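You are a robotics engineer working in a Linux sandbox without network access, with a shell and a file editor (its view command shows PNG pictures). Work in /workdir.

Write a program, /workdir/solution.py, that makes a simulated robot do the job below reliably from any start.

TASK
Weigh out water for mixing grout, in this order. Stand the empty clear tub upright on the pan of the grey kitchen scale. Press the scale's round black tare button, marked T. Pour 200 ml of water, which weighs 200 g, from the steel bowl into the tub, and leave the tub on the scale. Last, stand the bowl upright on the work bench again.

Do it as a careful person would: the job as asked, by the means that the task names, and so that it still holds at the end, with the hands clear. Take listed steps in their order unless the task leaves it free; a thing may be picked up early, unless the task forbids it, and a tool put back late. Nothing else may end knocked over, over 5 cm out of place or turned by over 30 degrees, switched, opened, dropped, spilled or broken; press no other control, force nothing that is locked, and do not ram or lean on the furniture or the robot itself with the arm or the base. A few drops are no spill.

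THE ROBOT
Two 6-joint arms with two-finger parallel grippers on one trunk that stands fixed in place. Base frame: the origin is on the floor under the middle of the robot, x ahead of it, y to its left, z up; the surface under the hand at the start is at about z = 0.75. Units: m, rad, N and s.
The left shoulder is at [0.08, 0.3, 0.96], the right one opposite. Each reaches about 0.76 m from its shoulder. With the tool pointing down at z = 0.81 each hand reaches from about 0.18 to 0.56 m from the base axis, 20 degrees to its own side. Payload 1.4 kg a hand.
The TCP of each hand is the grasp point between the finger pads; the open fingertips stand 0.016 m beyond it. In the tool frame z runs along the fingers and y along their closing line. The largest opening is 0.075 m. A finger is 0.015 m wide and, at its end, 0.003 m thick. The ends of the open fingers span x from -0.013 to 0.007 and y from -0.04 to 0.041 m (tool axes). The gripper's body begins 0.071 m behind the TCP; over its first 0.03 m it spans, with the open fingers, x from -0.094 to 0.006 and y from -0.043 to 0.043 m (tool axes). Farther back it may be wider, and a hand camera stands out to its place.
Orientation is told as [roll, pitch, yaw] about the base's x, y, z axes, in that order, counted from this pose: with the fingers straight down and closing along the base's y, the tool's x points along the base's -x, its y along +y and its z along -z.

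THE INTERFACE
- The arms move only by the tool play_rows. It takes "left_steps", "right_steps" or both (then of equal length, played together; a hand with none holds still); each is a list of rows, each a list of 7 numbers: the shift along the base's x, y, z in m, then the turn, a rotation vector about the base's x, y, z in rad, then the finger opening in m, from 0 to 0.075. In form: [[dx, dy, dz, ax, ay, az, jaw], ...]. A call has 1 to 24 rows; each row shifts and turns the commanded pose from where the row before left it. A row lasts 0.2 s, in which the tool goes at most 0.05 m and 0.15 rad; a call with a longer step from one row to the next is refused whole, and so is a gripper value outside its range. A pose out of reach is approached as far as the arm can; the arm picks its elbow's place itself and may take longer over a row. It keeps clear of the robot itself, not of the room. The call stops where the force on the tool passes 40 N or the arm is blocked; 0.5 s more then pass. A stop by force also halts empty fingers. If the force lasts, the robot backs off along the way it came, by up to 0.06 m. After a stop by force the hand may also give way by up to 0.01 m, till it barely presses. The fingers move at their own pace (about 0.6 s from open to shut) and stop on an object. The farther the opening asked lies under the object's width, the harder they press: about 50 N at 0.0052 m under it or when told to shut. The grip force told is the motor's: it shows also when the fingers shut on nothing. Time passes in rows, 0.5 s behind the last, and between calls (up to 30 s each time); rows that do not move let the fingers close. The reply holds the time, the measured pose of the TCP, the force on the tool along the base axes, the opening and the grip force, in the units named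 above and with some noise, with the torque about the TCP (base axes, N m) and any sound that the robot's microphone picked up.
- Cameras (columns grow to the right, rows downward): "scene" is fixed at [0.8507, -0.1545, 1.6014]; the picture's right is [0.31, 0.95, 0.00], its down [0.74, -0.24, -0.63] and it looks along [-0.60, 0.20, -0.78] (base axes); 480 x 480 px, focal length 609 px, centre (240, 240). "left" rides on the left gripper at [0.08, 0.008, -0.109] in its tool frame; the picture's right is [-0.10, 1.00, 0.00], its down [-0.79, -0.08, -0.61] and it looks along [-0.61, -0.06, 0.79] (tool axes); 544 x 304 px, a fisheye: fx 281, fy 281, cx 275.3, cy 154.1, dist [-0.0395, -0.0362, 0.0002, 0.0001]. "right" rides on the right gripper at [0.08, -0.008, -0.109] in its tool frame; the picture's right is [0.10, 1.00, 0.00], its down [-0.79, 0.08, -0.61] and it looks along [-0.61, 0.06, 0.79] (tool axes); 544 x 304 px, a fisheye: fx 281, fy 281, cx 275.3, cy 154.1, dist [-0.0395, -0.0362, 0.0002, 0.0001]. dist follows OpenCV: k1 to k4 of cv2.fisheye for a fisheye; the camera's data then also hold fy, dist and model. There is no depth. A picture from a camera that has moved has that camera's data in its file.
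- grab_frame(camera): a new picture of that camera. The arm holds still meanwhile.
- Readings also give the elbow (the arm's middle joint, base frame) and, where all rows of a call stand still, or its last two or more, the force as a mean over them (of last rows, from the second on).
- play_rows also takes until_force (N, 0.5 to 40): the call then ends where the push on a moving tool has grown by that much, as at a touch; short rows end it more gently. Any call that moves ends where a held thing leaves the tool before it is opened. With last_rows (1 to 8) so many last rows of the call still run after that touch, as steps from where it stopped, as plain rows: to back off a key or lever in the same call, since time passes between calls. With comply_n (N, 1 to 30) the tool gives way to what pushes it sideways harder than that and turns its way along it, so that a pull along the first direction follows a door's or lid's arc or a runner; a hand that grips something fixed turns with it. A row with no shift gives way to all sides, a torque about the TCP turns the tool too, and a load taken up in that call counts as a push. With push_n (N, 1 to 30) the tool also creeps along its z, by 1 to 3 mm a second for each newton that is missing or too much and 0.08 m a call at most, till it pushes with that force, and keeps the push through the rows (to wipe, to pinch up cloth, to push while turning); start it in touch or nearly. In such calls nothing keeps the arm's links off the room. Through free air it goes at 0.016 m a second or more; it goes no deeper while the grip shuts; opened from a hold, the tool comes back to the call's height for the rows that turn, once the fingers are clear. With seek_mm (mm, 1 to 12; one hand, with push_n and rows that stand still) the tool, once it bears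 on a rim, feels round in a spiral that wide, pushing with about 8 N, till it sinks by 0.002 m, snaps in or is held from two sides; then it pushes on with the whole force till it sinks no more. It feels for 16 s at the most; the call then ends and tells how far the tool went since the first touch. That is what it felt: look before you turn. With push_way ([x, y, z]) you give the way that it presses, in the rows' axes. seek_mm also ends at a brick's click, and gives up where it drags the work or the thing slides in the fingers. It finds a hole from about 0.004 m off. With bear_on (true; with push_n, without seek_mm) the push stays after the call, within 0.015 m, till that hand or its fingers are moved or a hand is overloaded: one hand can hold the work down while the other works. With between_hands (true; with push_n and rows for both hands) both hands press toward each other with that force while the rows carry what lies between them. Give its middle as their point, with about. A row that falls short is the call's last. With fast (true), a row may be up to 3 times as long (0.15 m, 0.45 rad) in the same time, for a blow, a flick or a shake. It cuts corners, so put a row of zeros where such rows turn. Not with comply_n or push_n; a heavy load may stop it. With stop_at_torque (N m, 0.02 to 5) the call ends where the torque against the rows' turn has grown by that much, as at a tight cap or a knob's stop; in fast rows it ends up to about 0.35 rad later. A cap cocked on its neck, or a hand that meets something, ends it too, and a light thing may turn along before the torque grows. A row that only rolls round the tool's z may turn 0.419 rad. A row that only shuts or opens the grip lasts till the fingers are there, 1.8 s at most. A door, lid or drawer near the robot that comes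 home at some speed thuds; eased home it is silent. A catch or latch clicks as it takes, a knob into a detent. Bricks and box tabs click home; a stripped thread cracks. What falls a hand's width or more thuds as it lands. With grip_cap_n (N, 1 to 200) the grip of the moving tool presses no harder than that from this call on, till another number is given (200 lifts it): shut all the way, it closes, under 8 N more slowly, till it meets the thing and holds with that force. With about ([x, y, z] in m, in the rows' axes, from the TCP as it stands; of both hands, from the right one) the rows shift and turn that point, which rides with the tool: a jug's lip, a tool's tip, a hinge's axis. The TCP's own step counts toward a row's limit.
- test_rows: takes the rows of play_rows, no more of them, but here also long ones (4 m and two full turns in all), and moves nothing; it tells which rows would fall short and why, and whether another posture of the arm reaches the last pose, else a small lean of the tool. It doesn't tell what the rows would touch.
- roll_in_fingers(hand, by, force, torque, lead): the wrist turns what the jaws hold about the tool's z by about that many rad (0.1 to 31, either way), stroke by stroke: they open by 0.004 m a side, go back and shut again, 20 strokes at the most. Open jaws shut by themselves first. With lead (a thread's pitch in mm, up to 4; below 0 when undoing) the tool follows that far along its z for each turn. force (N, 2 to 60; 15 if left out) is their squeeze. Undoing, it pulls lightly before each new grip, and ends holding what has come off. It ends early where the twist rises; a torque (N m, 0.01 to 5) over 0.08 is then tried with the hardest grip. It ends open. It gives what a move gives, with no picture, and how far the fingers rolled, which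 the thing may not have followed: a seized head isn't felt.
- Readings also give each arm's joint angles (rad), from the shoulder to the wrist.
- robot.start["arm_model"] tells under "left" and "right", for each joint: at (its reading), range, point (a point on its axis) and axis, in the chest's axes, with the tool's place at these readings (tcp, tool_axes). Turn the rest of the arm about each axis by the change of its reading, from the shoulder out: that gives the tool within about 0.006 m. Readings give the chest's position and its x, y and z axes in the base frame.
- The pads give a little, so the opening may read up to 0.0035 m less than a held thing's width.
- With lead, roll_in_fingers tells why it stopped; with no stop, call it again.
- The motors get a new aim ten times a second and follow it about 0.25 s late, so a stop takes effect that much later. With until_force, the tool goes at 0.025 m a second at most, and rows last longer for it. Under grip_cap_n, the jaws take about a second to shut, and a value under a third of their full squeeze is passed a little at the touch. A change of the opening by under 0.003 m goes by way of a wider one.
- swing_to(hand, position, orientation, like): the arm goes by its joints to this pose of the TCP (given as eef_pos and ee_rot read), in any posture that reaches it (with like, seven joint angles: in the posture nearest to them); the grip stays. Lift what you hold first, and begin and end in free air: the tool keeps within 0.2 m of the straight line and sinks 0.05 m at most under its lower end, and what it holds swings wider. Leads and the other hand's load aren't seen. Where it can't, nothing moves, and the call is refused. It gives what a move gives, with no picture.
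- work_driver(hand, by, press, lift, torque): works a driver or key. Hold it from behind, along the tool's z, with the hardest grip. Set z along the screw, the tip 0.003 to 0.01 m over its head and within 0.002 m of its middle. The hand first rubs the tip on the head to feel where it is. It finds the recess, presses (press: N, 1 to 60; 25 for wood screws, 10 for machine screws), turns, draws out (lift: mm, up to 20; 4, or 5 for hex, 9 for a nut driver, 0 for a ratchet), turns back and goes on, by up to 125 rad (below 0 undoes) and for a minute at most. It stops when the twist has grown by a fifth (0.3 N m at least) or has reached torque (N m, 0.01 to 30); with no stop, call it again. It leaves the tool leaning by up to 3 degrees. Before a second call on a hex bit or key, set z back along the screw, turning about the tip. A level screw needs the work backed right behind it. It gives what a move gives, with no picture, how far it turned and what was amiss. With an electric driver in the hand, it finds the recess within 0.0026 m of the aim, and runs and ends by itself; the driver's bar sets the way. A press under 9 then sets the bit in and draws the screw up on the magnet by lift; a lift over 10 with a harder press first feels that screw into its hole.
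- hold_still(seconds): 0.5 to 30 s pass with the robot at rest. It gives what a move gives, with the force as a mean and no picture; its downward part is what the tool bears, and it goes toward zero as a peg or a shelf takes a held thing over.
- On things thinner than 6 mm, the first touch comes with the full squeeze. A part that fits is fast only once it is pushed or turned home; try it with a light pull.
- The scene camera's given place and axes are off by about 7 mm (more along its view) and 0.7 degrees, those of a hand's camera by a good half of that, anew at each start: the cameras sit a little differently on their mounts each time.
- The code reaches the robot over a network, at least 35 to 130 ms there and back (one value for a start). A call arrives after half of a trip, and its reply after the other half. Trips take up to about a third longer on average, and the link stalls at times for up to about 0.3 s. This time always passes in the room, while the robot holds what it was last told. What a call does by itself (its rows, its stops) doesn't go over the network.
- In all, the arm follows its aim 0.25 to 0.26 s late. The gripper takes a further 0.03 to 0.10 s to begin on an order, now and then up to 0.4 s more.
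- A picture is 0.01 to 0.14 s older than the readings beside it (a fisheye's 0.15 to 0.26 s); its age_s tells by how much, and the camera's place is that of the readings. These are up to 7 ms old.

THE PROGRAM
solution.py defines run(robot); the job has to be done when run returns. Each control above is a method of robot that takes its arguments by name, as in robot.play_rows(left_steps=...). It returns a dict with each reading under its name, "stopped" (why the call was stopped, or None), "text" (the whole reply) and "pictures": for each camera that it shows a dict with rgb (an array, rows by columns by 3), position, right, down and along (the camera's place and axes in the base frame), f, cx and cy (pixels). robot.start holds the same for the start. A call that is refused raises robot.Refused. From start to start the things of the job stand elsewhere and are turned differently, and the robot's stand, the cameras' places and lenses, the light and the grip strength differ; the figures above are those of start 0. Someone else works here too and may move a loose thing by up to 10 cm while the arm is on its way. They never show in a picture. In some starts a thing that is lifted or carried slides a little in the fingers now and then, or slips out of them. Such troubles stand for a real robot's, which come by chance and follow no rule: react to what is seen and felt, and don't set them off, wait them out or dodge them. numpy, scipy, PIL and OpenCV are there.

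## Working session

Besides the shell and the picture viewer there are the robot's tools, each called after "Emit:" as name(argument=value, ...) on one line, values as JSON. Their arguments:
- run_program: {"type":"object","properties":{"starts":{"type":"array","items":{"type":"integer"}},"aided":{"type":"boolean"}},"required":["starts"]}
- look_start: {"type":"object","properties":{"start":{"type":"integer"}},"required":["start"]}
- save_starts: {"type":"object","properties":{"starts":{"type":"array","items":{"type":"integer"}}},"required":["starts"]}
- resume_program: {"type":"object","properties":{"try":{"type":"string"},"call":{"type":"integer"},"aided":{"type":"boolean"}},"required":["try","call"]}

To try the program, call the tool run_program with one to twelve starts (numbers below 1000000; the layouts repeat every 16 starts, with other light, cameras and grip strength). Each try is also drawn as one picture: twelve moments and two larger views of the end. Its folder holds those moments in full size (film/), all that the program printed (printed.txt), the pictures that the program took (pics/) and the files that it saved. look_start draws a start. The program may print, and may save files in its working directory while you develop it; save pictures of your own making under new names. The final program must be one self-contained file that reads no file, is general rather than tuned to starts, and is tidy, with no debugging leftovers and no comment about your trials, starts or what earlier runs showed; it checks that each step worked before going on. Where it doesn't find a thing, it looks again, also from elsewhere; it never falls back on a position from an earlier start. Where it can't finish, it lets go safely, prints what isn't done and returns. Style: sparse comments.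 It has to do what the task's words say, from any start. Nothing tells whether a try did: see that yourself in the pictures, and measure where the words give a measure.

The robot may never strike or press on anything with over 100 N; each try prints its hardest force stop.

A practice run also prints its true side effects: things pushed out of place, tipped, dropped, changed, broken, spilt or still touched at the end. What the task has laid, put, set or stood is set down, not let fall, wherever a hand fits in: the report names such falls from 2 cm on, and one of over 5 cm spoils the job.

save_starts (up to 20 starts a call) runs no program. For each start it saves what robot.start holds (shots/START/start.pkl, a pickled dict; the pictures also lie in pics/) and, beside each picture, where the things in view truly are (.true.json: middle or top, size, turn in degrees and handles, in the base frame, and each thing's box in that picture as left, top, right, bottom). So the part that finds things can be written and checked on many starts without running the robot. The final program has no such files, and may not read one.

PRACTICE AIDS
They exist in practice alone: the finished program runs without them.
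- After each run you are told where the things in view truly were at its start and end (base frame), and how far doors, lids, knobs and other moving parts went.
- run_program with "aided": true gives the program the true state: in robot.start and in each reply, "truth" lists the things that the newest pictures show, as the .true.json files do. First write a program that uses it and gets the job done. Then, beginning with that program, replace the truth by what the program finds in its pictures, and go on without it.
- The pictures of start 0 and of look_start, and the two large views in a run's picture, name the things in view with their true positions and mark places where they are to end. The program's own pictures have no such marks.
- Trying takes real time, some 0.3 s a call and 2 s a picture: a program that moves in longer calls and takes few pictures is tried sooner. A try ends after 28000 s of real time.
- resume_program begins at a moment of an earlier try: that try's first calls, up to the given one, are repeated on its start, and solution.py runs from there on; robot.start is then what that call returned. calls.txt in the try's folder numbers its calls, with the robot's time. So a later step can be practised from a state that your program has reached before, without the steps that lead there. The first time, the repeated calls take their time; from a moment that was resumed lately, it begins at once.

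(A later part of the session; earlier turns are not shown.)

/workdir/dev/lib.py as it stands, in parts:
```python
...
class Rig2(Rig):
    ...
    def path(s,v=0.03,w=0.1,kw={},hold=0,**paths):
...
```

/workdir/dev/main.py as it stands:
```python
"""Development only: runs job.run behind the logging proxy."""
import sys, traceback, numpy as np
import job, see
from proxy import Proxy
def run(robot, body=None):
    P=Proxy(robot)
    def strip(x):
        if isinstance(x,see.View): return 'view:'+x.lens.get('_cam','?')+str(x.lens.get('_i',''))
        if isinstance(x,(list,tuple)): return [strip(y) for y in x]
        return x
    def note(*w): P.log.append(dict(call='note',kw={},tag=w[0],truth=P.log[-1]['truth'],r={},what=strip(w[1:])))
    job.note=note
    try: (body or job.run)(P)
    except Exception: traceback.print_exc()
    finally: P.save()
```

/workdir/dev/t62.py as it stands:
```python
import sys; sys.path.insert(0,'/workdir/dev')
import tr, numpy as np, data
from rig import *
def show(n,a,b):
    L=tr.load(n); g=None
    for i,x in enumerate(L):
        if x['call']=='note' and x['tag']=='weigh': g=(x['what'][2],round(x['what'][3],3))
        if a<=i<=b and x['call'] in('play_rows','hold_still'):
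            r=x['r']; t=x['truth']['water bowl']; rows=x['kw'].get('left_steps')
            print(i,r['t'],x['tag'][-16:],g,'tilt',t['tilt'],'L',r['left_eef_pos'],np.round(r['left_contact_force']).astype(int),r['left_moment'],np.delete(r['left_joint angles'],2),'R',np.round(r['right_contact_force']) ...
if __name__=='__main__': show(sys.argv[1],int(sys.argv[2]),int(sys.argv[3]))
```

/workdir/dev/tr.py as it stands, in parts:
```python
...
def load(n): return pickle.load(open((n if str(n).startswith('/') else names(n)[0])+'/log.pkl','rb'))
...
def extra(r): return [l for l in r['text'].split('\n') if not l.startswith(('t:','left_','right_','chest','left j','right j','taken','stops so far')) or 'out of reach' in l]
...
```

```bash
cd /workdir; cat solution.py | head -5; python - <<'E'
import sys; sys.path.insert(0,'/workdir/dev')
import tr, numpy as np
L=tr.load(57)
for i,x in enumerate(L):
    if x['call']=='note' and x['tag'] in('upset','slant'): print('  ',i,x['what'])
    if x['call']=='play_rows' and tr.extra(x['r']): print('  ',i,x['r']['t'],x['tag'][-25:],[l[:150] for l in tr.extra(x['r'])])
E
python dev/t62.py 57 0 400 | grep -E "trickle|pour|take_bowl" | cut -c1-215 | tail -62
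```

```text
import sys; sys.path.insert(0,'/workdir/dev')
import main, exp
def run(robot): main.run(robot, exp.react)
   93 151.1 ter.pour.trickle.tip.turn ['stopped in row 1 (left hand): the force on the tool passed its limit at 40 N (the readings are from after the stop); the commanded pose is now the mea']
   104 174.1 work.stand_tub.watch.rise ['left hand out of reach, approached as far as the arm can: row 7 (row 7: the arm is stretched; short by 0.019 m and 0.0 rad)']
   247 253.6 ter.pour.trickle.tip.turn ['stopped in row 1 (left hand): the force on the tool passed its limit at 40 N (the readings are from after the stop); the commanded pose is now the mea']
46 135.2 water.pour.carry None tilt 28 L [0.2981, -0.0678, 1.0199] [ 0 -1 -3] [0.05, -0.03, 0.52] [ 0.867  0.431  1.187  1.103  1.14  -0.337] R [-7 -3 -1] []
51 136.5 trickle.tip.turn (0, 0.51) tilt 29 L [0.3005, -0.0694, 1.018] [-11  11 -14] [-0.25, -0.33, 0.58] [ 0.857  0.468  1.143  1.134  1.117 -0.34 ] R [-2 -3 -1] []
54 137.5 trickle.tip.turn (0, 0.54) tilt 31 L [0.3027, -0.0698, 1.0203] [ -9   7 -10] [-0.16, -0.22, 0.44] [ 0.85   0.504  1.077  1.189  1.103 -0.346] R [-3 -4 -1] []
57 138.4 trickle.tip.turn (0, 0.57) tilt 32 L [0.3036, -0.0699, 1.0218] [ -9   8 -13] [-0.15, -0.25, 0.46] [ 0.843  0.541  1.014  1.241  1.087 -0.342] R [-3 -4  0] []
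60 139.5 trickle.tip.turn (10, 0.6) tilt 33 L [0.3055, -0.0713, 1.0223] [ -9   7 -12] [0.09, 0.0, 0.36] [ 0.84   0.571  0.963  1.274  1.08  -0.342] R [-6 -4 -2] []
63 140.5 trickle.tip.turn (43, np.float64(0.618)) tilt 34 L [0.306, -0.0712, 1.0237] [-11  10 -12] [-0.07, -0.32, 0.44] [ 0.838  0.585  0.935  1.299  1.079 -0.344] R [-3 -4 -1] []
66 141.4 trickle.tip.turn (60, np.float64(0.625)) tilt 34 L [0.3064, -0.0714, 1.024] [ -8   7 -10] [-0.03, -0.22, 0.41] [ 0.838  0.585  0.935  1.297  1.077 -0.344] R [-3 -4  0] []
69 142.4 trickle.tip.turn (74, np.float64(0.63)) tilt 35 L [0.3065, -0.0711, 1.0248] [ -9   9 -10] [-0.08, -0.19, 0.33] [ 0.834  0.613  0.885  1.339  1.072 -0.346] R [-7 -5 -2] []
72 143.3 trickle.tip.turn (86, np.float64(0.643)) tilt 35 L [0.3077, -0.0716, 1.0252] [-12  10 -14] [-0.15, -0.19, 0.34] [ 0.831  0.637  0.841  1.37   1.063 -0.347] R [-3 -4  0] []
75 144.4 trickle.tip.turn (102, np.float64(0.658)) tilt 36 L [0.3092, -0.072, 1.0263] [-12  11 -14] [-0.01, -0.17, 0.33] [ 0.826  0.665  0.794  1.403  1.052 -0.353] R [ 0 -3  2] []
78 145.5 trickle.tip.turn (120, np.float64(0.672)) tilt 36 L [0.3101, -0.0715, 1.0266] [-9  8 -8] [0.17, -0.27, 0.38] [ 0.822  0.674  0.778  1.415  1.051 -0.351] R [-2 -3  0] []
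81 146.7 trickle.tip.turn (141, np.float64(0.684)) tilt 37 L [0.3111, -0.0736, 1.027] [-5  5 -8] [-0.02, -0.31, 0.31] [ 0.822  0.682  0.763  1.415  1.047 -0.34 ] R [ 0 -3  0] []
84 147.7 trickle.tip.turn (149, np.float64(0.695)) tilt 36 L [0.3188, -0.082, 1.0234] [ -6   4 -11] [-0.66, -1.15, 0.24] [ 0.822  0.721  0.714  1.407  1.045 -0.344] R [ 0 -7  1] []
87 148.9 trickle.tip.turn (134, np.float64(0.71)) tilt 35 L [0.3262, -0.0896, 1.0206] [-20  16 -21] [-0.94, -1.49, 0.17] [ 0.822  0.754  0.668  1.396  1.045 -0.347] R [-3 -9  0] []
90 149.8 trickle.tip.turn (138, np.float64(0.728)) tilt 34 L [0.3291, -0.0925, 1.0195] [-18  14 -19] [-1.29, -1.84, 0.15] [ 0.82   0.77   0.649  1.393  1.044 -0.339] R [  1 -10   1] []
93 151.1 trickle.tip.turn (148, np.float64(0.746)) tilt 34 L [0.3346, -0.0997, 1.01] [ 6 -7  2] [-0.27, -0.08, 0.06] [ 0.824  0.81   0.616  1.382  1.051 -0.34 ] R [ 2 -2 -2] ['stopped in row 1 (left hand): the force
94 153.3 _water.pour.turn (148, np.float64(0.746)) tilt 23 L [0.293, -0.0642, 1.0244] [ 4 -6 -1] [-0.02, -0.33, 0.63] [ 0.89   0.337  1.312  1.002  1.192 -0.33 ] R [11  2  3] []
95 155.5 _water.pour.turn (148, np.float64(0.746)) tilt 7 L [0.2972, -0.0647, 1.0033] [ 6 -6 -2] [0.0, 0.31, 1.04] [ 0.979  0.065  1.847  0.419  1.431 -0.394] R [7 3 2] []
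126 191.4 _water.take_bowl (148, np.float64(0.746)) tilt 0 L [0.3221, -0.2057, 0.9345] [-5  9 -2] [0.03, 0.0, 0.06] [ 1.093  0.846  0.876  0.848  1.421 -0.607] R [-3  2 -1] []
127 192.7 _water.take_bowl (148, np.float64(0.746)) tilt 0 L [0.3217, -0.2068, 0.9033] [ 2 -1  0] [0.07, 0.05, 0.09] [ 1.094  0.852  0.986  0.738  1.422 -0.607] R [1 0 1] []
132 195.4 _water.take_bowl (148, np.float64(0.746)) tilt 0 L [0.281, -0.3386, 0.9028] [-5 14 -2] [-0.03, -0.08, 0.02] [ 1.197  1.1    0.721  0.393  1.292 -0.459] R [ 4 -2 -1] []
133 197.9 _water.take_bowl (148, np.float64(0.746)) tilt 0 L [0.2864, -0.3437, 0.8442] [ 0 -2  1] [0.04, -0.05, 0.04] [ 1.19   1.183  0.794  0.232  1.279 -0.459] R [ 0 -1  2] []
134 199.3 _water.take_bowl (148, np.float64(0.746)) tilt 0 L [0.2858, -0.343, 0.8419] [-1  4  0] [-0.01, 0.03, 0.01] [ 1.189  1.187  0.792  0.234  1.274 -0.463] R [0 0 2] []
135 200.3 _water.take_bowl (148, np.float64(0.746)) tilt 3 L [0.298, -0.3378, 0.842] [ 2 -2  3] [-0.31, -0.02, 0.37] [ 1.175  1.182  0.799  0.234  1.299 -0.443] R [ 0 -6  4] []
144 218.2 er.pour.tip.turn (148, np.float64(0.746)) tilt 27 L [0.2912, -0.0555, 1.0388] [ -9   8 -10] [-0.19, -0.34, 0.17] [ 0.843  0.361  1.227  1.114  1.086 -0.36 ] R [-2 -4  0] []
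145 219.2 water.pour.carry (148, np.float64(0.746)) tilt 27 L [0.2913, -0.0555, 1.0389] [-6  6 -8] [-0.15, -0.42, 0.17] [ 0.843  0.36   1.227  1.114  1.086 -0.36 ] R [-1 -5  0] []
146 220.5 water.pour.carry (148, np.float64(0.746)) tilt 27 L [0.299, -0.0614, 1.0295] [ 2 -3 -2] [-0.05, -0.39, 0.08] [ 0.833  0.372  1.258  1.049  1.07  -0.353] R [-1 -4  0] []
151 221.7 trickle.tip.turn (160, 0.51) tilt 27 L [0.299, -0.0615, 1.0292] [-2  1 -5] [0.0, -0.27, 0.13] [ 0.833  0.372  1.258  1.049  1.07  -0.353] R [ 1 -4  3] []
154 222.6 trickle.tip.turn (160, 0.518) tilt 27 L [0.2996, -0.062, 1.0291] [ -8   6 -10] [-0.07, -0.35, 0.13] [ 0.831  0.379  1.25   1.056  1.068 -0.356] R [-3 -3  0] []
157 223.6 trickle.tip.turn (160, 0.526) tilt 27 L [0.3015, -0.0617, 1.0298] [ -8   6 -11] [-0.22, -0.43, 0.07] [ 0.827  0.391  1.227  1.073  1.065 -0.354] R [ 2 -2  3] []
160 224.6 trickle.tip.turn (160, 0.534) tilt 28 L [0.3014, -0.0628, 1.0294] [-4  3 -8] [-0.12, -0.31, 0.04] [ 0.824  0.405  1.211  1.086  1.052 -0.358] R [-5 -4  0] []
163 225.6 trickle.tip.turn (160, 0.542) tilt 28 L [0.3014, -0.0629, 1.0297] [ -8   6 -10] [-0.12, -0.38, 0.06] [ 0.824  0.407  1.208  1.089  1.052 -0.354] R [-3 -2  0] []
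166 226.5 trickle.tip.turn (160, 0.55) tilt 29 L [0.302, -0.0626, 1.0301] [ -9   7 -10] [-0.12, -0.4, 0.03] [ 0.822  0.421  1.183  1.112  1.049 -0.354] R [-2 -3  1] []
169 227.5 trickle.tip.turn (160, 0.558) tilt 29 L [0.3038, -0.0626, 1.0306] [-10   8 -12] [-0.09, -0.46, 0.05] [ 0.817  0.426  1.175  1.117  1.044 -0.358] R [ 4 -2  2] []
172 228.5 trickle.tip.turn (160, 0.566) tilt 29 L [0.3041, -0.0629, 1.0313] [ -8   7 -10] [-0.14, -0.4, 0.02] [ 0.817  0.443  1.145  1.143  1.044 -0.358] R [ 0 -4  1] []
175 229.4 trickle.tip.turn (160, 0.574) tilt 30 L [0.3046, -0.0629, 1.0318] [ -8   7 -10] [-0.05, -0.35, -0.03] [ 0.815  0.447  1.138  1.148  1.038 -0.358] R [-3 -3  0] []
178 230.4 trickle.tip.turn (160, 0.582) tilt 30 L [0.305, -0.0635, 1.0328] [-10   8 -10] [-0.21, -0.51, 0.13] [ 0.813  0.461  1.112  1.168  1.031 -0.36 ] R [-1 -4  0] []
181 231.4 trickle.tip.turn (160, 0.59) tilt 31 L [0.3061, -0.0639, 1.0328] [-10   7 -11] [-0.05, -0.36, 0.03] [ 0.808  0.475  1.091  1.183  1.023 -0.361] R [-4 -4  0] []
184 232.4 trickle.tip.turn (160, 0.598) tilt 31 L [0.3066, -0.0645, 1.0343] [ -8   6 -10] [-0.16, -0.34, 0.13] [ 0.808  0.492  1.061  1.208  1.023 -0.361] R [-5 -5 -1] []
187 233.3 trickle.tip.turn (160, 0.606) tilt 32 L [0.3073, -0.0649, 1.0344] [-7  5 -9] [-0.16, -0.37, 0.15] [ 0.805  0.506  1.038  1.223  1.012 -0.36 ] R [-4 -4  0] []
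190 234.3 trickle.tip.turn (160, 0.614) tilt 32 L [0.3073, -0.0649, 1.0345] [-8  6 -9] [-0.08, -0.35, 0.06] [ 0.805  0.506  1.038  1.225  1.012 -0.358] R [-1 -4  2] []
193 235.3 trickle.tip.turn (160, 0.622) tilt 33 L [0.3099, -0.065, 1.035] [-14  11 -14] [-0.17, -0.29, 0.11] [ 0.799  0.531  0.997  1.255  1.007 -0.361] R [-2 -4  1] []
196 236.4 trickle.tip.turn (160, 0.63) tilt 33 L [0.3098, -0.0652, 1.0357] [-12  12 -14] [-0.22, -0.53, 0.01] [ 0.798  0.538  0.983  1.265  1.004 -0.36 ] R [-2 -4  1] []
199 237.4 trickle.tip.turn (160, 0.638) tilt 33 L [0.3107, -0.0656, 1.037] [-3  0 -4] [0.09, -0.49, -0.03] [ 0.796  0.553  0.953  1.286  1.004 -0.365] R [-3 -4  1] []
202 238.4 trickle.tip.turn (160, 0.646) tilt 34 L [0.3109, -0.0652, 1.0363] [-13  10 -13] [-0.08, -0.36, 0.03] [ 0.794  0.564  0.941  1.299  0.998 -0.363] R [-2 -4  1] []
205 239.4 trickle.tip.turn (160, 0.654) tilt 35 L [0.3117, -0.066, 1.0367] [-12   9 -14] [-0.06, -0.33, -0.02] [ 0.792  0.576  0.92   1.311  0.993 -0.358] R [-2 -4  1] []
208 240.4 trickle.tip.turn (160, 0.662) tilt 35 L [0.3119, -0.066, 1.0369] [-10   8 -12] [0.07, -0.18, -0.06] [ 0.791  0.576  0.92   1.311  0.993 -0.354] R [-4 -6 -1] []
211 241.4 trickle.tip.turn (160, 0.67) tilt 35 L [0.3121, -0.066, 1.0371] [ -9   6 -10] [-0.02, -0.35, 0.03] [ 0.789  0.586  0.901  1.326  0.988 -0.358] R [-1 -4  2] []
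214 242.4 trickle.tip.turn (160, 0.678) tilt 36 L [0.3125, -0.0663, 1.0377] [-12   8 -13] [0.05, -0.27, -0.05] [ 0.787  0.6    0.876  1.346  0.981 -0.361] R [-1 -2  2] []
217 243.3 trickle.tip.turn (160, 0.686) tilt 36 L [0.3134, -0.0671, 1.0366] [ -9   6 -10] [0.02, -0.32, -0.08] [ 0.785  0.609  0.871  1.346  0.977 -0.354] R [-3 -4 -1] []
220 244.3 trickle.tip.turn (160, 0.694) tilt 36 L [0.314, -0.0674, 1.0378] [-4  3 -6] [0.08, -0.15, -0.05] [ 0.785  0.627  0.836  1.372  0.977 -0.358] R [ 0 -3  2] []
223 245.4 trickle.tip.turn (160, 0.702) tilt 37 L [0.3145, -0.0672, 1.0383] [-14  10 -14] [-0.1, -0.27, -0.06] [ 0.782  0.635  0.819  1.384  0.97  -0.358] R [-3 -4  1] []
226 246.3 trickle.tip.turn (160, 0.71) tilt 37 L [0.3156, -0.0684, 1.0397] [-1  1 -4] [-0.19, -0.42, -0.18] [ 0.782  0.661  0.771  1.414  0.969 -0.358] R [ 0 -5  0] []
229 247.4 trickle.tip.turn (161, 0.718) tilt 37 L [0.3173, -0.0692, 1.0387] [-10   8 -12] [-0.14, -0.42, -0.11] [ 0.778  0.667  0.766  1.412  0.963 -0.358] R [-2 -5  0] []
232 248.5 trickle.tip.turn (164, 0.726) tilt 37 L [0.3201, -0.0742, 1.0391] [ 3 -3 -2] [-0.22, -0.7, -0.14] [ 0.78   0.686  0.737  1.408  0.962 -0.353] R [ 4 -5  2] []
235 249.5 trickle.tip.turn (168, np.float64(0.735)) tilt 37 L [0.3208, -0.0749, 1.0377] [-21  14 -20] [-0.53, -1.31, -0.24] [ 0.78   0.689  0.735  1.405  0.96  -0.353] R [ 0 -6  1] []
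238 250.4 trickle.tip.turn (173, np.float64(0.742)) tilt 37 L [0.3222, -0.0757, 1.0379] [-13   9 -15] [-0.3, -0.64, -0.08] [ 0.778  0.693  0.73   1.405  0.958 -0.351] R [-2 -6  1] []
241 251.4 trickle.tip.turn (175, np.float64(0.749)) tilt 37 L [0.3241, -0.0772, 1.037] [-19  14 -20] [-0.64, -1.03, -0.23] [ 0.777  0.703  0.719  1.403  0.956 -0.346] R [-1 -5  0] []
244 252.4 trickle.tip.turn (176, np.float64(0.756)) tilt 37 L [0.3281, -0.0813, 1.0356] [ 1 -3 -4] [-0.69, -1.24, -0.19] [ 0.777  0.723  0.689  1.4    0.955 -0.344] R [-1 -6  1] []
247 253.6 trickle.tip.turn (177, np.float64(0.765)) tilt 36 L [0.3336, -0.0876, 1.031] [ 8 -7  4] [-0.29, -0.07, 0.06] [ 0.78   0.752  0.658  1.389  0.958 -0.354] R [-2 -2 -2] ['stopped in row 1 (left hand): the for
248 255.6 _water.pour.turn (177, np.float64(0.765)) tilt 22 L [0.295, -0.0575, 1.0324] [ 7 -7 -1] [0.04, 0.17, 0.16] [ 0.846  0.271  1.396  0.932  1.112 -0.335] R [5 0 1] []
249 257.9 _water.pour.turn (177, np.float64(0.765)) tilt 8 L [0.292, -0.0587, 1.0104] [ 5 -2 -4] [-0.36, 0.39, 0.55] [ 0.949 -0.003  1.927  0.349  1.353 -0.384] R [4 1 1] []
```

```bash
cd /workdir; ls dev; wc -l dev/*.py; cat dev/build.py
```

```text
__pycache__
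aided.py
arm.py
build.py
crops10.pkl
data.py
digits.py
exp.py
exp3.py
job.py
job_onehand.py
kin.py
level.txt
lib.py
main.py
old
proxy.py
pv.py
rep.py
replay.txt
rig.py
rig_onehand.py
s1.py
s2.py
s3.py
see.py
sheet.py
slip.py
slip2.py
slip3.py
st1.py
stub.py
t1.py
t10.py
t11.py
t12.py
t13.py
t2.py
t20.py
t21.py
t22.py
t23.py
t24.py
t25.py
t26.py
t27.py
t28.py
t29.py
t3.py
t30.py
t31.py
t32.py
t33.py
t34.py
t35.py
t36.py
t37.py
t4.py
t40.py
t41.py
t42.py
t43.py
t44.py
t45.py
t46.py
t47.py
t5.py
t50.py
t51.py
t6.py
t60.py
t61.py
t62.py
t63.py
t64.py
t65.py
t66.py
t7.py
t8.py
t9.py
tr.py
v1.py
v10.py
v2.py
v3.py
v4.py
v5.py
v6.py
v7.py
v8.py
v9.py
    82 dev/aided.py
    59 dev/arm.py
    20 dev/build.py
    29 dev/data.py
    54 dev/digits.py
   154 dev/exp.py
    65 dev/exp3.py
   558 dev/job.py
   430 dev/job_onehand.py
    32 dev/kin.py
    98 dev/lib.py
    15 dev/main.py
    24 dev/proxy.py
     9 dev/pv.py
    36 dev/rep.py
   173 dev/rig.py
   101 dev/rig_onehand.py
    24 dev/s1.py
    40 dev/s2.py
     9 dev/s3.py
   264 dev/see.py
    28 dev/sheet.py
    11 dev/slip.py
    10 dev/slip2.py
    12 dev/slip3.py
    25 dev/st1.py
     3 dev/stub.py
    20 dev/t1.py
    11 dev/t10.py
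    24 dev/t11.py
    14 dev/t12.py
    14 dev/t13.py
    12 dev/t2.py
    18 dev/t20.py
    16 dev/t21.py
    29 dev/t22.py
    30 dev/t23.py
    25 dev/t24.py
    25 dev/t25.py
    15 dev/t26.py
    32 dev/t27.py
    16 dev/t28.py
    15 dev/t29.py
    13 dev/t3.py
    18 dev/t30.py
    15 dev/t31.py
    21 dev/t32.py
    15 dev/t33.py
    13 dev/t34.py
    13 dev/t35.py
    15 dev/t36.py
    11 dev/t37.py
    13 dev/t4.py
    18 dev/t40.py
    35 dev/t41.py
    25 dev/t42.py
    15 dev/t43.py
    13 dev/t44.py
    25 dev/t45.py
    13 dev/t46.py
     8 dev/t47.py
     9 dev/t5.py
    11 dev/t50.py
    26 dev/t51.py
    12 dev/t6.py
    14 dev/t60.py
    15 dev/t61.py
    11 dev/t62.py
     9 dev/t63.py
    25 dev/t64.py
    25 dev/t65.py
    12 dev/t66.py
    57 dev/t7.py
    11 dev/t8.py
    19 dev/t9.py
    21 dev/tr.py
     5 dev/v1.py
    10 dev/v10.py
    18 dev/v2.py
    12 dev/v3.py
    21 dev/v4.py
    15 dev/v5.py
    13 dev/v6.py
     8 dev/v7.py
    10 dev/v8.py
    18 dev/v9.py
  3387 total
import re, ast
HEAD = '''"""Weighs out 200 g of water: tub onto the scale, tare, pour from the bowl by the display, bowl back."""
import re
from contextlib import suppress

import cv2
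import numpy as np
from scipy import ndimage
from scipy.spatial.transform import Rotation
'''
parts=[]
for f in ('rig','see','digits','job'):
    s=open('/workdir/dev/%s.py'%f).read()
    s=re.sub(r'^(import|from) .*\n','',s,flags=re.M)
    s=s.replace('def note(*words):\n    pass\n\n\n','')
    s=re.sub(r'^ +note\(.*\n','',s,flags=re.M)
    parts.append(s.strip('\n'))
out=HEAD+'\n'+'\n\n\n'.join(parts)+'\n'
ast.parse(out); assert 'note(' not in out
open('/workdir/solution.py','w').write(out); print(len(out.splitlines()),'lines, longest',max(map(len,out.splitlines())))
```

```bash
cd /workdir; cat dev/job.py
```

```text
import numpy as np
from rig import *
from see import *
from digits import *

TARGET, LEAST, MOST = 200, 196, 210
FULL_TILT = 0.66
SURE_SCALE, SURE_THING, SURE_HELD, SURE_RIM = 70, 55, 45, 48
ANY_TURN = np.arange(0, np.pi, np.pi / 20)
TUB_SLIP = (0.02, 0.008, 0.012, 0.08, 0.2, 0.07)
WRIST = np.array([-0.043, 0.0, -0.2])
WRIST_END = 1.33

# Tool poses, told from the scale or its button.
RIGHT_WATCH = shift(-0.13, -0.21, 0.28) @ spin(z=0.3) @ spin(y=-0.35) @ DOWN
LEFT_WATCH = shift(-0.09, 0.21, 0.22) @ DOWN
READING_POSES = (shift(-0.1, 0.17, 0.13) @ DOWN, shift(-0.09, 0.18, 0.22) @ DOWN,
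                 shift(-0.03, 0.22, 0.13) @ DOWN, shift(-0.15, 0.12, 0.17) @ spin(y=-0.2) @ DOWN)
PRESS = spin(y=-0.48) @ spin(z=2.1) @ DOWN @ shift(z=-0.016)


def by_rim(bearing, lean, ahead, above, radius=0.086):
    """A tool's pose at the bowl's rim, told from the bowl, whose x points at the lip."""
    rim = spin(z=bearing + np.pi / 2) @ shift(ahead, -radius, BOWL_HEIGHT + above)
    return rim @ spin(x=0.2) @ spin(y=-lean) @ DOWN


HOLDS = {"left": by_rim(-2.72, 0.92, 0.012, -0.037), "right": by_rim(-1.05, 0.58, 0.0, -0.035)}
OVERS = {"left": by_rim(-2.72, 0.92, 0.012, 0.035, 0.096), "right": by_rim(-1.05, 0.58, 0.0, 0.035, 0.096)}
LOOKS = {"left": by_rim(-2.72, 0.55, -0.1, 0.06), "right": by_rim(-1.05, 0.25, -0.025, 0.05)}
# The side away from both hands is carried a little higher, as that is the side that can droop.
CRADLED = spin(z=1.26) @ spin(y=-0.12) @ spin(z=-1.26)


class Stuck(Exception):
    """The job can't go on."""


class Upset(Exception):
    """Something has moved or slipped; the job can go on after a fresh look."""


def up(z):
    return shift(z=z)


def standing(pose, z):
    return shift(pose[0, 3], pose[1, 3], z) @ spin(z=heading(pose))


def note(*words):
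    pass


class Job:
    def __init__(self, robot):
        self.rig = Rig(robot)
        self.scale = None
        self.scene_error = None
        # Till a thing has been seen, this is only the middle of the side that is searched for it.
        self.tub = shift(0.4, 0.25, BENCH)
        self.bowl = shift(0.4, -0.3, BENCH)
        self.placed = self.tared = False
        self.water = 0
        self.deeper = dict.fromkeys(HANDS, 0.0)
        self.slant = dict.fromkeys(HANDS, 0.0)
        self.load = None

    # Looking

    def view(self, camera):
        if camera != "scene":
            return View(self.rig.picture(camera), self.rig.pose(camera))
        view = View(self.rig.picture(camera))
        if self.scene_error is not None:
            view.square(self.scene_error, self.scale)
        return view

    def sight_scale(self, view, sure=SURE_SCALE):
        if self.scale is None:
            guesses = grid((0.48, 0.0), 0.2, 0.25, np.arange(-0.6, 0.61, 0.1))
        else:
            guesses = grid(self.scale[:2, 3], 0.12, 0.12, heading(self.scale) + np.arange(-0.5, 0.51, 0.1))
        score, pose = view.search(SCALE, guesses, on_bench)[0]
        note("scale", view, score, pose)
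        return (score, pose) if score > sure else (0.0, None)

    def look(self, *cameras):
        """New views. The scale is found afresh, and each camera that shows it is squared with its place."""
        views = [self.view(camera) for camera in cameras]
        sights = [(view, *self.sight_scale(view)) for view in views]
        sights = [(view, score - 60, pose) for view, score, pose in sights if pose is not None]
        if sights:
            turn = spin(z=np.average([heading(pose) for _, _, pose in sights],
                                     weights=[trust * (1 if view.on_hand else 20) for view, trust, _ in sights]))
            spot = np.average([view.level_with(pose, turn)[:2, 3] for view, _, pose in sights], axis=0,
                              weights=[trust * (10 if view.squared else 1) for view, trust, _ in sights])
            fresh = shift(*spot, BENCH) @ turn
            slack = 0.008 if any(view.squared for view, _, _ in sights) else 0.025
            if (self.scale is None or apart(fresh, self.scale) > slack
                    or 0.15 * abs(heading(fresh) - heading(self.scale)) > slack):
                self.scale = fresh
        for view, trust, pose in sights:
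            if not view.squared:
                error = self.scale @ np.linalg.inv(pose)
                view.square(error, self.scale)
                if not view.on_hand and trust > 35:
                    self.scene_error = error
        return views

    def floor(self, poses):
        """Height of what things at these poses stand on: the bench or the scale."""
        spots = place(np.linalg.inv(self.scale), poses[..., :3, 3])
        return BENCH + SCALE_TOP * ((np.abs(spots[..., 0]) < 0.11) & (np.abs(spots[..., 1]) < 0.085))

    def find(self, shape, views, around, reach=0.13, sure=SURE_THING):
        """Where the views best agree that the thing stands; None if they are not sure of any place."""
        noise, guesses = 0.6 * sure, grid(around[:2, 3], reach, reach, ANY_TURN if shape is TUB else [0.0])
        fits = [[(max(score - noise, 0), view.level_with(pose, spin(z=heading(pose))), view.squared)
                 for score, pose in view.search(shape, guesses, self.floor, 4)] for view in views]
        groups = [[near[0] for others in fits if (near := [f for f in others if apart(f[1], pose) < 0.03])]
                  for own in fits for _, pose, _ in own]
        group = max(groups, key=lambda group: sum(trust for trust, _, _ in group))
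        note("find", views, [[round(f[0] + noise) for f in own] for own in fits], [(g[0] + noise, *g[1:]) for g in group])
        if noise + sum(trust for trust, _, _ in group) < sure:
            return None
        best = max(group, key=lambda found: found[0])[1].copy()
        best[:2, 3] = np.average([pose[:2, 3] for _, pose, _ in group], axis=0,
                                 weights=[trust ** 2 * (1 if squared else 0.2) for trust, _, squared in group])
        return standing(best, self.floor(best))

    def survey(self, shape, around):
        """Looks for a thing from one place after another."""
        for left, right in (((0.3, 0.43), (0.32, -0.25)), ((0.3, 0.12), (0.27, -0.45)),
                            ((0.4, 0.3), (0.36, -0.1)), ((0.24, 0.33), (0.26, -0.33))):
            self.rise()
            self.rig.move(left=[shift(*left, 0.98) @ DOWN],
                          right=[shift(*right, 1.03) @ spin(z=0.3) @ spin(y=-0.35) @ DOWN], rest=1)
            views = self.look("scene", "left", "right")
            if self.scale is not None and (pose := self.find(shape, views, around, 0.22)) is not None:
                return pose
        raise Stuck("the %s can't be found" % ("scale" if self.scale is None else "tub" if shape is TUB else "bowl"))

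    def rise(self):
        """Takes both empty hands straight up, clear of everything; their next move shuts the fingers."""
        rig = self.rig
        rig.sag = {hand: np.zeros(6) for hand in HANDS}
        low = {hand: [up(0.95 - aim[2, 3]) @ aim] for hand, aim in rig.aim.items() if aim[2, 3] < 0.94}
        if low:
            rig.move(**low, speed=0.02)
        rig.realign()
        rig.jaw = dict.fromkeys(HANDS, 0.0)
        if rig.aim["left"][1, 3] < -0.12:
            rig.move(left=[shift(0.29, 0.0, 0.98) @ spin(z=-0.9) @ spin(y=-0.4) @ DOWN])

    def watch(self):
        """Both hands stand back, and all three cameras look at the scale."""
        self.rise()
        self.rig.move(left=[self.scale @ LEFT_WATCH], right=[self.scale @ RIGHT_WATCH], rest=1)
        return self.look("scene", "left", "right")

    def grams(self, views):
        readings = [read_display(view, self.scale) for view in views]
        note("grams", views, readings)
        likeness, grams = max(readings)
        return grams if likeness > LEGIBLE else self.face_display()

    def face_display(self):
        """Takes the left camera to where it reads the display well, and tells the grams."""
        for legible in (LEGIBLE + 0.05, LEGIBLE):
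            for pose in READING_POSES:
                self.rig.move(left=[self.scale @ pose], rest=1)
                view = self.view("left")
                _, seen = self.sight_scale(view)
                if seen is not None:
                    likeness, grams = read_display(view, seen)
                    note("display", view, likeness, grams)
                    if likeness > legible:
                        return grams
        raise Stuck("the display can't be read")

    # The tub

    def tub_on_pan(self, views):
        tub = self.find(TUB, views, self.tub)
        self.tub = tub if tub is not None else self.survey(TUB, self.tub)
        return apart(self.tub, self.scale @ PAN) < 0.018

    def stand_tub(self):
        if self.scale is None:
            self.tub = self.survey(TUB, self.tub)
        else:
            self.placed = self.tub_on_pan(self.watch())
        if not self.placed:
            self.carry_tub()
            self.placed = self.tub_on_pan(self.watch())
        if not self.placed:
            raise Upset("the tub doesn't stand on the pan")

    def tub_grip(self):
        """A hold on the wall that faces left, and the tub's pose on the pan with that wall to the left."""
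        astray = np.abs((heading(self.tub) + np.arange(4) * np.pi / 2 - 1.4 + np.pi) % (2 * np.pi) - np.pi)
        for side in np.argsort(astray)[:2]:
            for pitch in (-0.4, -0.15):
                turn = spin(z=(side - 1) * np.pi / 2)
                # The fingers pinch the rim, slanted so that the outer tip props up the wall.
                rim = turn @ shift(0, TUB_HALF[side % 2] - 0.007, TUB_HEIGHT) @ spin(x=-0.3)
                hold = rim @ up(-0.042) @ spin(y=pitch) @ DOWN
                over = rim @ up(0.04) @ spin(y=pitch) @ DOWN
                if self.rig.reaches(left=[up(0.03) @ self.tub @ over, self.tub @ hold]):
                    return over, hold, PAN @ turn.T
        raise Stuck("the tub is out of reach")

    def reach_tub(self):
        """Puts the open fingers astride a wall, after a last look from just above it."""
        rig = self.rig
        for _ in range(4):
            over = self.tub @ self.tub_grip()[0]
            rig.jaw["left"] = 0.075
            rig.move(left=[up(0.03) @ over, over], right=[self.scale @ RIGHT_WATCH], rest=1)
            before, tub = self.tub, self.find(TUB, self.look("scene", "right"), self.tub)
            self.tub = tub if tub is not None else self.survey(TUB, self.tub)
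            turned = (heading(self.tub) - heading(before) + np.pi / 4) % (np.pi / 2) - np.pi / 4
            if tub is not None and apart(tub, before) < 0.015 and abs(turned) < 0.15:
                over, hold, on_pan = self.tub_grip()
                rig.move(left=[self.tub @ over, self.tub @ hold], speed=0.012, rest=1)
                return hold, on_pan
            rig.move(left=[up(0.02) @ rig.aim["left"]])
        raise Upset("the tub doesn't stay where it was seen")

    def regard(self, hold):
        """The hold on the tub (the tool's pose told from it), measured anew if the cameras can."""
        if self.rig.gap("left") < 0.004:
            raise Upset("the tub slipped out of the fingers")
        views = [view for view in self.look("scene", "right") if view.squared]
        if views:
            tool = self.rig.pose("left")
            score, pose = fit_held(TUB, views, tool @ np.linalg.inv(hold), tool, TUB_SLIP)
            note("held", views, score, pose, tool @ np.linalg.inv(hold))
            if score > SURE_HELD * len(views):
                return np.linalg.inv(pose) @ tool
        return hold

    def carry_tub(self):
        rig = self.rig
        hold, on_pan = self.reach_tub()
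        rig.grip(0.0, "left")
        try:
            lifted = standing(self.tub, BENCH + 0.052)
            rig.move(left=[lifted @ hold], speed=0.012, rest=1)
            rig.trim("left", lifted @ hold, speed=0.012, rest=1)
            hold = self.regard(hold)
            goal = up(0.045) @ self.scale @ on_pan
            if apart(lifted, goal) > 0.23:
                beside = stepped(goal, step(goal, lifted) * 0.19 / apart(lifted, goal))
                rig.move(left=[lifted @ hold, beside @ hold], speed=0.018, rest=1)
                lifted, hold = beside, self.regard(hold)
            rig.move(left=[lifted @ hold, up(0.045) @ self.scale @ on_pan @ hold], speed=0.018, rest=1)
            hold = self.regard(hold)
            self.tub = self.scale @ on_pan
            rig.move(left=[up(0.035) @ self.tub @ hold], speed=0.012, rest=1)
            rig.trim("left", up(0.035) @ self.tub @ hold, speed=0.012)
            rig.sag["left"][2] = 0.0
            # The arm stretches a little as the pan takes the weight.
            rig.move(left=[shift(-0.01, 0.009, -0.008) @ self.tub @ hold], speed=0.005, rest=1)
        finally:
            rig.grip(0.07, "left")
            rig.sag["left"] = np.zeros(6)
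            rig.move(left=[rig.pose("left") @ shift(z=-0.075)], speed=0.012)

    # The tare button

    def tare(self):
        rig = self.rig
        button = self.scale @ BUTTON
        way_in = [button @ shift(-0.02, -0.04, 0.19) @ spin(y=-0.3) @ spin(z=1.2) @ DOWN,
                  button @ shift(-0.02, 0.03, 0.13) @ PRESS, button @ shift(-0.01, 0.04, 0.06) @ PRESS]
        rig.move(right=way_in, rest=1)
        for aside in ((-0.002, 0), (0.005, 0), (-0.002, -0.007), (-0.002, 0.007), (-0.009, 0)):
            view = self.view("right")
            _, seen = self.sight_scale(view, 55)
            if seen is None or apart(seen, self.scale) > 0.04:
                break
            button[:3, 3] = (view.level_with(seen, self.scale) @ BUTTON)[:3, 3]
            clicked = self.press(button @ shift(*aside))
            rig.move(right=[up(0.02) @ button @ PRESS, way_in[-1]], speed=0.015, rest=1)
            if clicked:
                break
        rig.sag["right"] = np.zeros(6)
        rig.move(right=way_in[1::-1])
        views = self.watch()
        self.tared = abs(self.grams(views)) <= 1
        if not self.tared:
            raise Upset("the scale isn't tared")
        return views

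    def press(self, button):
        rig = self.rig
        above = up(0.018) @ button @ PRESS
        rig.move(right=[up(0.012) @ above, above], speed=0.012, rest=1)
        rig.sag["right"][:3] += (above - rig.pose("right"))[:3, 3]
        rig.move(right=[up(-0.006) @ above], speed=0.006)
        for depth in np.arange(-0.003, 0.017, 0.003):
            # Drawn back as it goes down, so that the slanting fingers don't slide onto the pan.
            rig.move(right=[button @ shift(-0.4 * max(depth, 0), 0, -depth) @ PRESS], speed=0.005)
            if "click" in rig.state["text"]:
                return True
        return False

    # The bowl

    def bowl_turn(self, hands):
        """The bowl's pose, turned so that these hands reach their holds."""
        for turn in (-0.55, -0.75, -0.35, -0.15, 0.1):
            bowl = shift(*self.bowl[:2, 3], BENCH) @ spin(z=turn)
            if self.rig.reaches(**{hand: [up(z) @ bowl @ HOLDS[hand] for z in (0.08, -0.01)] for hand in hands}):
                return bowl
        raise Stuck("the bowl is out of reach")

    def sight_bowl(self, hand, sure, slack):
        """Where that hand has to be told the bowl stands, by its own camera; None if it isn't seen there."""
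        view = self.view(hand)
        # The hand's true pose differs from its reading mostly by a turn about the wrist.
        view.pivot, view.lean = place(self.rig.pose(hand), WRIST), 0.07
        guesses = grid(self.bowl[:2, 3], 0.035, 0.035, [0.0])
        score, seen = view.search(BOWL, guesses, on_bench, 8, np.linspace(-0.14, 0.14, 15))[0]
        view.pivot = view.pivot - (self.bowl @ HOLDS[hand])[:3, :3] @ WRIST
        spot = view.level_with(seen, spin(z=heading(seen)))
        note("find", [view], [[round(score)]], [(score, spot, False)])
        if score > sure and apart(spot, self.bowl) < slack:
            return shift(*spot[:3, 3]) @ spin(z=heading(self.bowl))

    def take_bowl(self, *hands):
        """Grips the rim with these hands, after a last look from just above it."""
        rig = self.rig
        self.bowl = self.bowl_turn(hands)
        rig.jaw.update(dict.fromkeys(hands, 0.075))
        for z in (0.03, 0.0):
            rig.move(**{hand: [up(z) @ self.bowl @ LOOKS[hand]] for hand in hands}, rest=int(z == 0))
        spots = {"left": self.sight_bowl("left", SURE_RIM, 0.05)} if "left" in hands else {}
        spots["right"] = self.sight_bowl("right", SURE_THING, 0.028)
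        if spots["right"] is None:
            raise Upset("the bowl isn't where it was seen")
        spots = {hand: self.bowl if spot is None else spot for hand, spot in spots.items()}
        # Slanted about where the rim crosses them, the fingers reach no deeper over it.
        slants = {hand: shift(z=-0.07) @ spin(y=-self.slant[hand]) @ shift(z=0.07) for hand in hands}
        rig.move(**{hand: [spots[hand] @ OVERS[hand] @ slants[hand]] for hand in hands}, speed=0.02)
        rig.move(**{hand: [up(-self.deeper[hand]) @ spots[hand] @ HOLDS[hand] @ slants[hand]] for hand in hands},
                 speed=0.01, rest=1)
        # Half shut, the fingers centre the bowl while it is still free to slide.
        rig.grip(0.024, *hands)
        rig.grip(0.0, *hands)
        if not self.gripped(hands):
            rig.grip(0.07, *hands)
            raise Upset("the bowl can't be gripped")
        self.load = Load(rig, self.bowl, hands)

    def gripped(self, hands):
        """Whether these hands have the wall, neither by its lip nor jammed; one that hasn't tries another depth."""
        amiss = [hand for hand in hands if not 0.0125 <= self.rig.gap(hand) <= 0.026]
        for hand in amiss:
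            more = 0.006 if self.rig.gap(hand) < 0.0125 else -0.006
            self.deeper[hand] = np.clip(self.deeper[hand] + more, -0.012, 0.012)
        return not amiss

    def carry(self, pose, speed):
        if not (self.load.bring(pose, speed) and self.load.firm()):
            raise Upset("the bowl can't be carried on")

    def set_down(self, spot, *way):
        load = self.load
        for pose in (*way, up(0.02) @ spot):
            for speed in (0.012, 0.012, 0.025):
                if load.bring(pose, speed):
                    break
        for _ in range(2):
            load.relax()
            if load.move(spot, speed=0.005, rate=0.02, rest=1):
                break
        if load.felt and load.pose()[2, 3] > BENCH + 0.025:
            raise Stuck("the bowl can't be set down and is still held")
        self.rig.grip(0.05, *load.told)
        self.bowl, self.load = spot, None

    def locate_bowl(self, views):
        bowl = self.find(BOWL, views, self.bowl, 0.22)
        self.bowl = bowl if bowl is not None else self.survey(BOWL, self.bowl)

    def draw_bowl_near(self, views):
        """Moves the bowl, just over the bench, to a spot where both hands reach it, and tells that spot."""
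        spot = shift(max(0.378, self.scale[0, 3] - 0.105), self.scale[1, 3] - 0.235, BENCH)
        self.locate_bowl(views)
        for _ in range(3):
            if apart(self.bowl, spot) < 0.025:
                return spot
            self.take_bowl("right")
            end = self.bowl
            try:
                self.carry(up(0.02) @ end, 0.006)
                end = spot @ spin(z=heading(end))
            finally:
                self.set_down(end)
            self.locate_bowl(self.watch())
        raise Upset("the bowl can't be drawn near")

    def pouring(self, tilt):
        """The bowl's pose with its lip over the tub; the lip comes down as the bowl tilts."""
        turn, ahead = (np.interp(self.tub[0, 3], (0.44, 0.54), ends) for ends in ((-0.38, -0.24), (-0.029, -0.039)))
        height = TUB_HEIGHT + max(0.052, 0.13 - 0.115 * tilt)
        lip = shift(*self.tub[:3, 3]) @ spin(z=turn) @ shift(ahead, 0.004, height)
        return lip @ spin(y=tilt) @ shift(-BOWL_RADIUS, 0, -BOWL_HEIGHT)

    def gauge_wrists(self, views):
        """A wrist that is bent further than it reads has less bend left for the pour, so its hold is slanted."""
        for hand, view in zip(HANDS, views):
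            swing = self.rig.joints(hand)[0]
            bend = step(np.eye(4), view.error)[3:] @ (np.sin(swing), np.cos(swing), 0.0)
            self.slant[hand] = max(self.slant[hand], min(bend, 0.1))
        note("slant", dict(self.slant))

    def add_water(self, views):
        """Two hands carry the full bowl, so that one still has it if the other's grip gives."""
        self.gauge_wrists(views[1:])
        spot = self.draw_bowl_near(views)
        self.take_bowl(*HANDS)
        home, high = self.bowl, shift(-0.04, 0.04, 0.175) @ spot @ spin(z=heading(self.bowl)) @ CRADLED
        try:
            self.carry(up(0.04) @ home @ CRADLED, 0.006)
            if not self.gripped(HANDS):
                raise Upset("the bowl slides in the fingers")
            self.carry(high, 0.012)
            tub = self.find(TUB, [self.view("scene")], self.tub, 0.11, sure=75)
            if tub is not None and apart(tub, self.tub) > 0.035:
                raise Upset("the tub has been moved")
            self.carry(up(0.01) @ self.pouring(0.0), 0.014)
            self.pour()
        finally:
            here = self.load.pose()
            over_tub = here[1, 3] > high[1, 3] + 0.02 and here[2, 3] > BENCH + 0.08
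            way = [standing(here, high[2, 3]), high] if over_tub else []
            self.set_down(home, *way)

    def pour(self):
        """Tilts the bowl by the display. The last grams follow a pause, as only a reading at rest is true."""
        rig, load = self.rig, self.load
        tilt, seen = 0.0, None

        def turn(to, pace):
            nonlocal tilt
            # The soft wrists let the bowl lag, so beyond the full tilt only the hands turn on.
            load.ease[4] = max(to - FULL_TILT, 0.0)
            start, end = min(tilt, FULL_TILT), min(to, FULL_TILT)
            way = np.linspace(start, end, max(int(np.ceil(abs(end - start) / pace)), 1) + 1)[1:]
            arrived = load.move(*map(self.pouring, way), speed=0.02, rate=0.1)
            tilt = to if arrived else min(tilt, to)
            return arrived

        def tip(to, pace=0.035):
            if not turn(to, pace):
                spent = [hand for hand in HANDS if rig.joints(hand)[4] > WRIST_END]
                self.slant.update({hand: min(self.slant[hand] + 0.06, 0.18) for hand in spent})
                raise Upset("the bowl can't be tilted further")

        def read():
            nonlocal seen
            if not load.firm():
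                raise Upset("the bowl has slid in the fingers")
            view = self.view("right")
            if seen is None:
                guesses = grid(self.scale[:2, 3], 0.04, 0.04, [heading(self.scale)])
                _, seen = view.search(SCALE, guesses, on_bench, 2)[0]
            else:
                _, seen = view.follow(SCALE, seen)
            likeness, grams = read_display(view, seen)
            note("weigh", view, likeness, grams, tilt, _, seen)
            if likeness > LEGIBLE:
                return grams
            seen = None

        def weigh(nudge=0.0):
            for _ in range(5):
                grams = read()
                if grams is None and nudge:
                    tip(tilt + nudge)
                elif grams is not None and grams >= self.water - 5:
                    return grams
            raise Upset("the display can't be read" if grams is None else "the scale's reading has fallen")

        def trickle(goal, first_step, slowest, fastest):
            past = [(rig.state["t"] - 1.0, self.water)] * 2
            while tilt < 1.1:
                grams, now = weigh(), rig.state["t"]
                flow, latest = (max(grams - before, 0) / (now - then) for then, before in past[-2:])
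                past.append((now, grams))
                if grams + 0.9 * max(flow, latest) >= goal:
                    return
                wanted = np.clip((goal - grams) / 3, slowest, fastest)
                more = np.clip(0.0008 * wanted + 0.001 * (wanted - flow), -0.03, 0.018)
                tip(tilt + (first_step if grams < self.water + 2 else more))
            raise Stuck("the bowl holds too little water")

        try:
            tip(0.51)
            self.carry(self.pouring(tilt), 0.008)
            # The display comes into the camera's view as the bowl tilts.
            weigh(nudge=0.025)
            for _ in range(6):
                if self.water < TARGET - 40:
                    trickle(TARGET - 4, 0.03, 7.0, 16.0)
                else:
                    trickle(TARGET - 2, 0.008, 2.5, 6.0)
                last = tilt
                tip(last - 0.12, 0.06)
                rig.wait(2.0)
                self.water = weigh(nudge=0.015)
                if self.water >= TARGET - 3:
                    break
                tip(last - 0.015)
        finally:
            load.sag[2] += 0.01
            turn(min(tilt, 0.4), 0.06)
            turn(0.0, 0.05)

    def work(self):
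        self.stand_tub()
        views = self.watch() if self.tared else self.tare()
        self.water = self.grams(views)
        if self.water < LEAST:
            self.add_water(views)
            views = self.watch()
            self.water = self.grams(views)
        if self.water < LEAST:
            raise Upset("the tub holds only %d g" % self.water)
        if self.water > MOST:
            raise Stuck("the tub holds %d g, which is too much" % self.water)
        self.locate_bowl(views)
        print("The scale shows %d g." % self.water)

    def finish(self):
        for _ in range(8):
            try:
                return self.work()
            except Upset as why:
                trouble = why
                note("upset", str(why))
            except (Stuck, self.rig.robot.Refused) as why:
                trouble = why
                break
        if self.load is None:
            self.rise()
        steps = {"standing the tub on the scale": self.placed, "taring": self.tared,
                 "pouring 200 g": LEAST <= self.water <= MOST, "standing the bowl on the bench": self.load is None}
        undone = ", ".join(name for name, done in steps.items() if not done)
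        print("Not done: %s (%s)." % (undone or "the last check", trouble))


def run(robot):
    Job(robot).finish()
```

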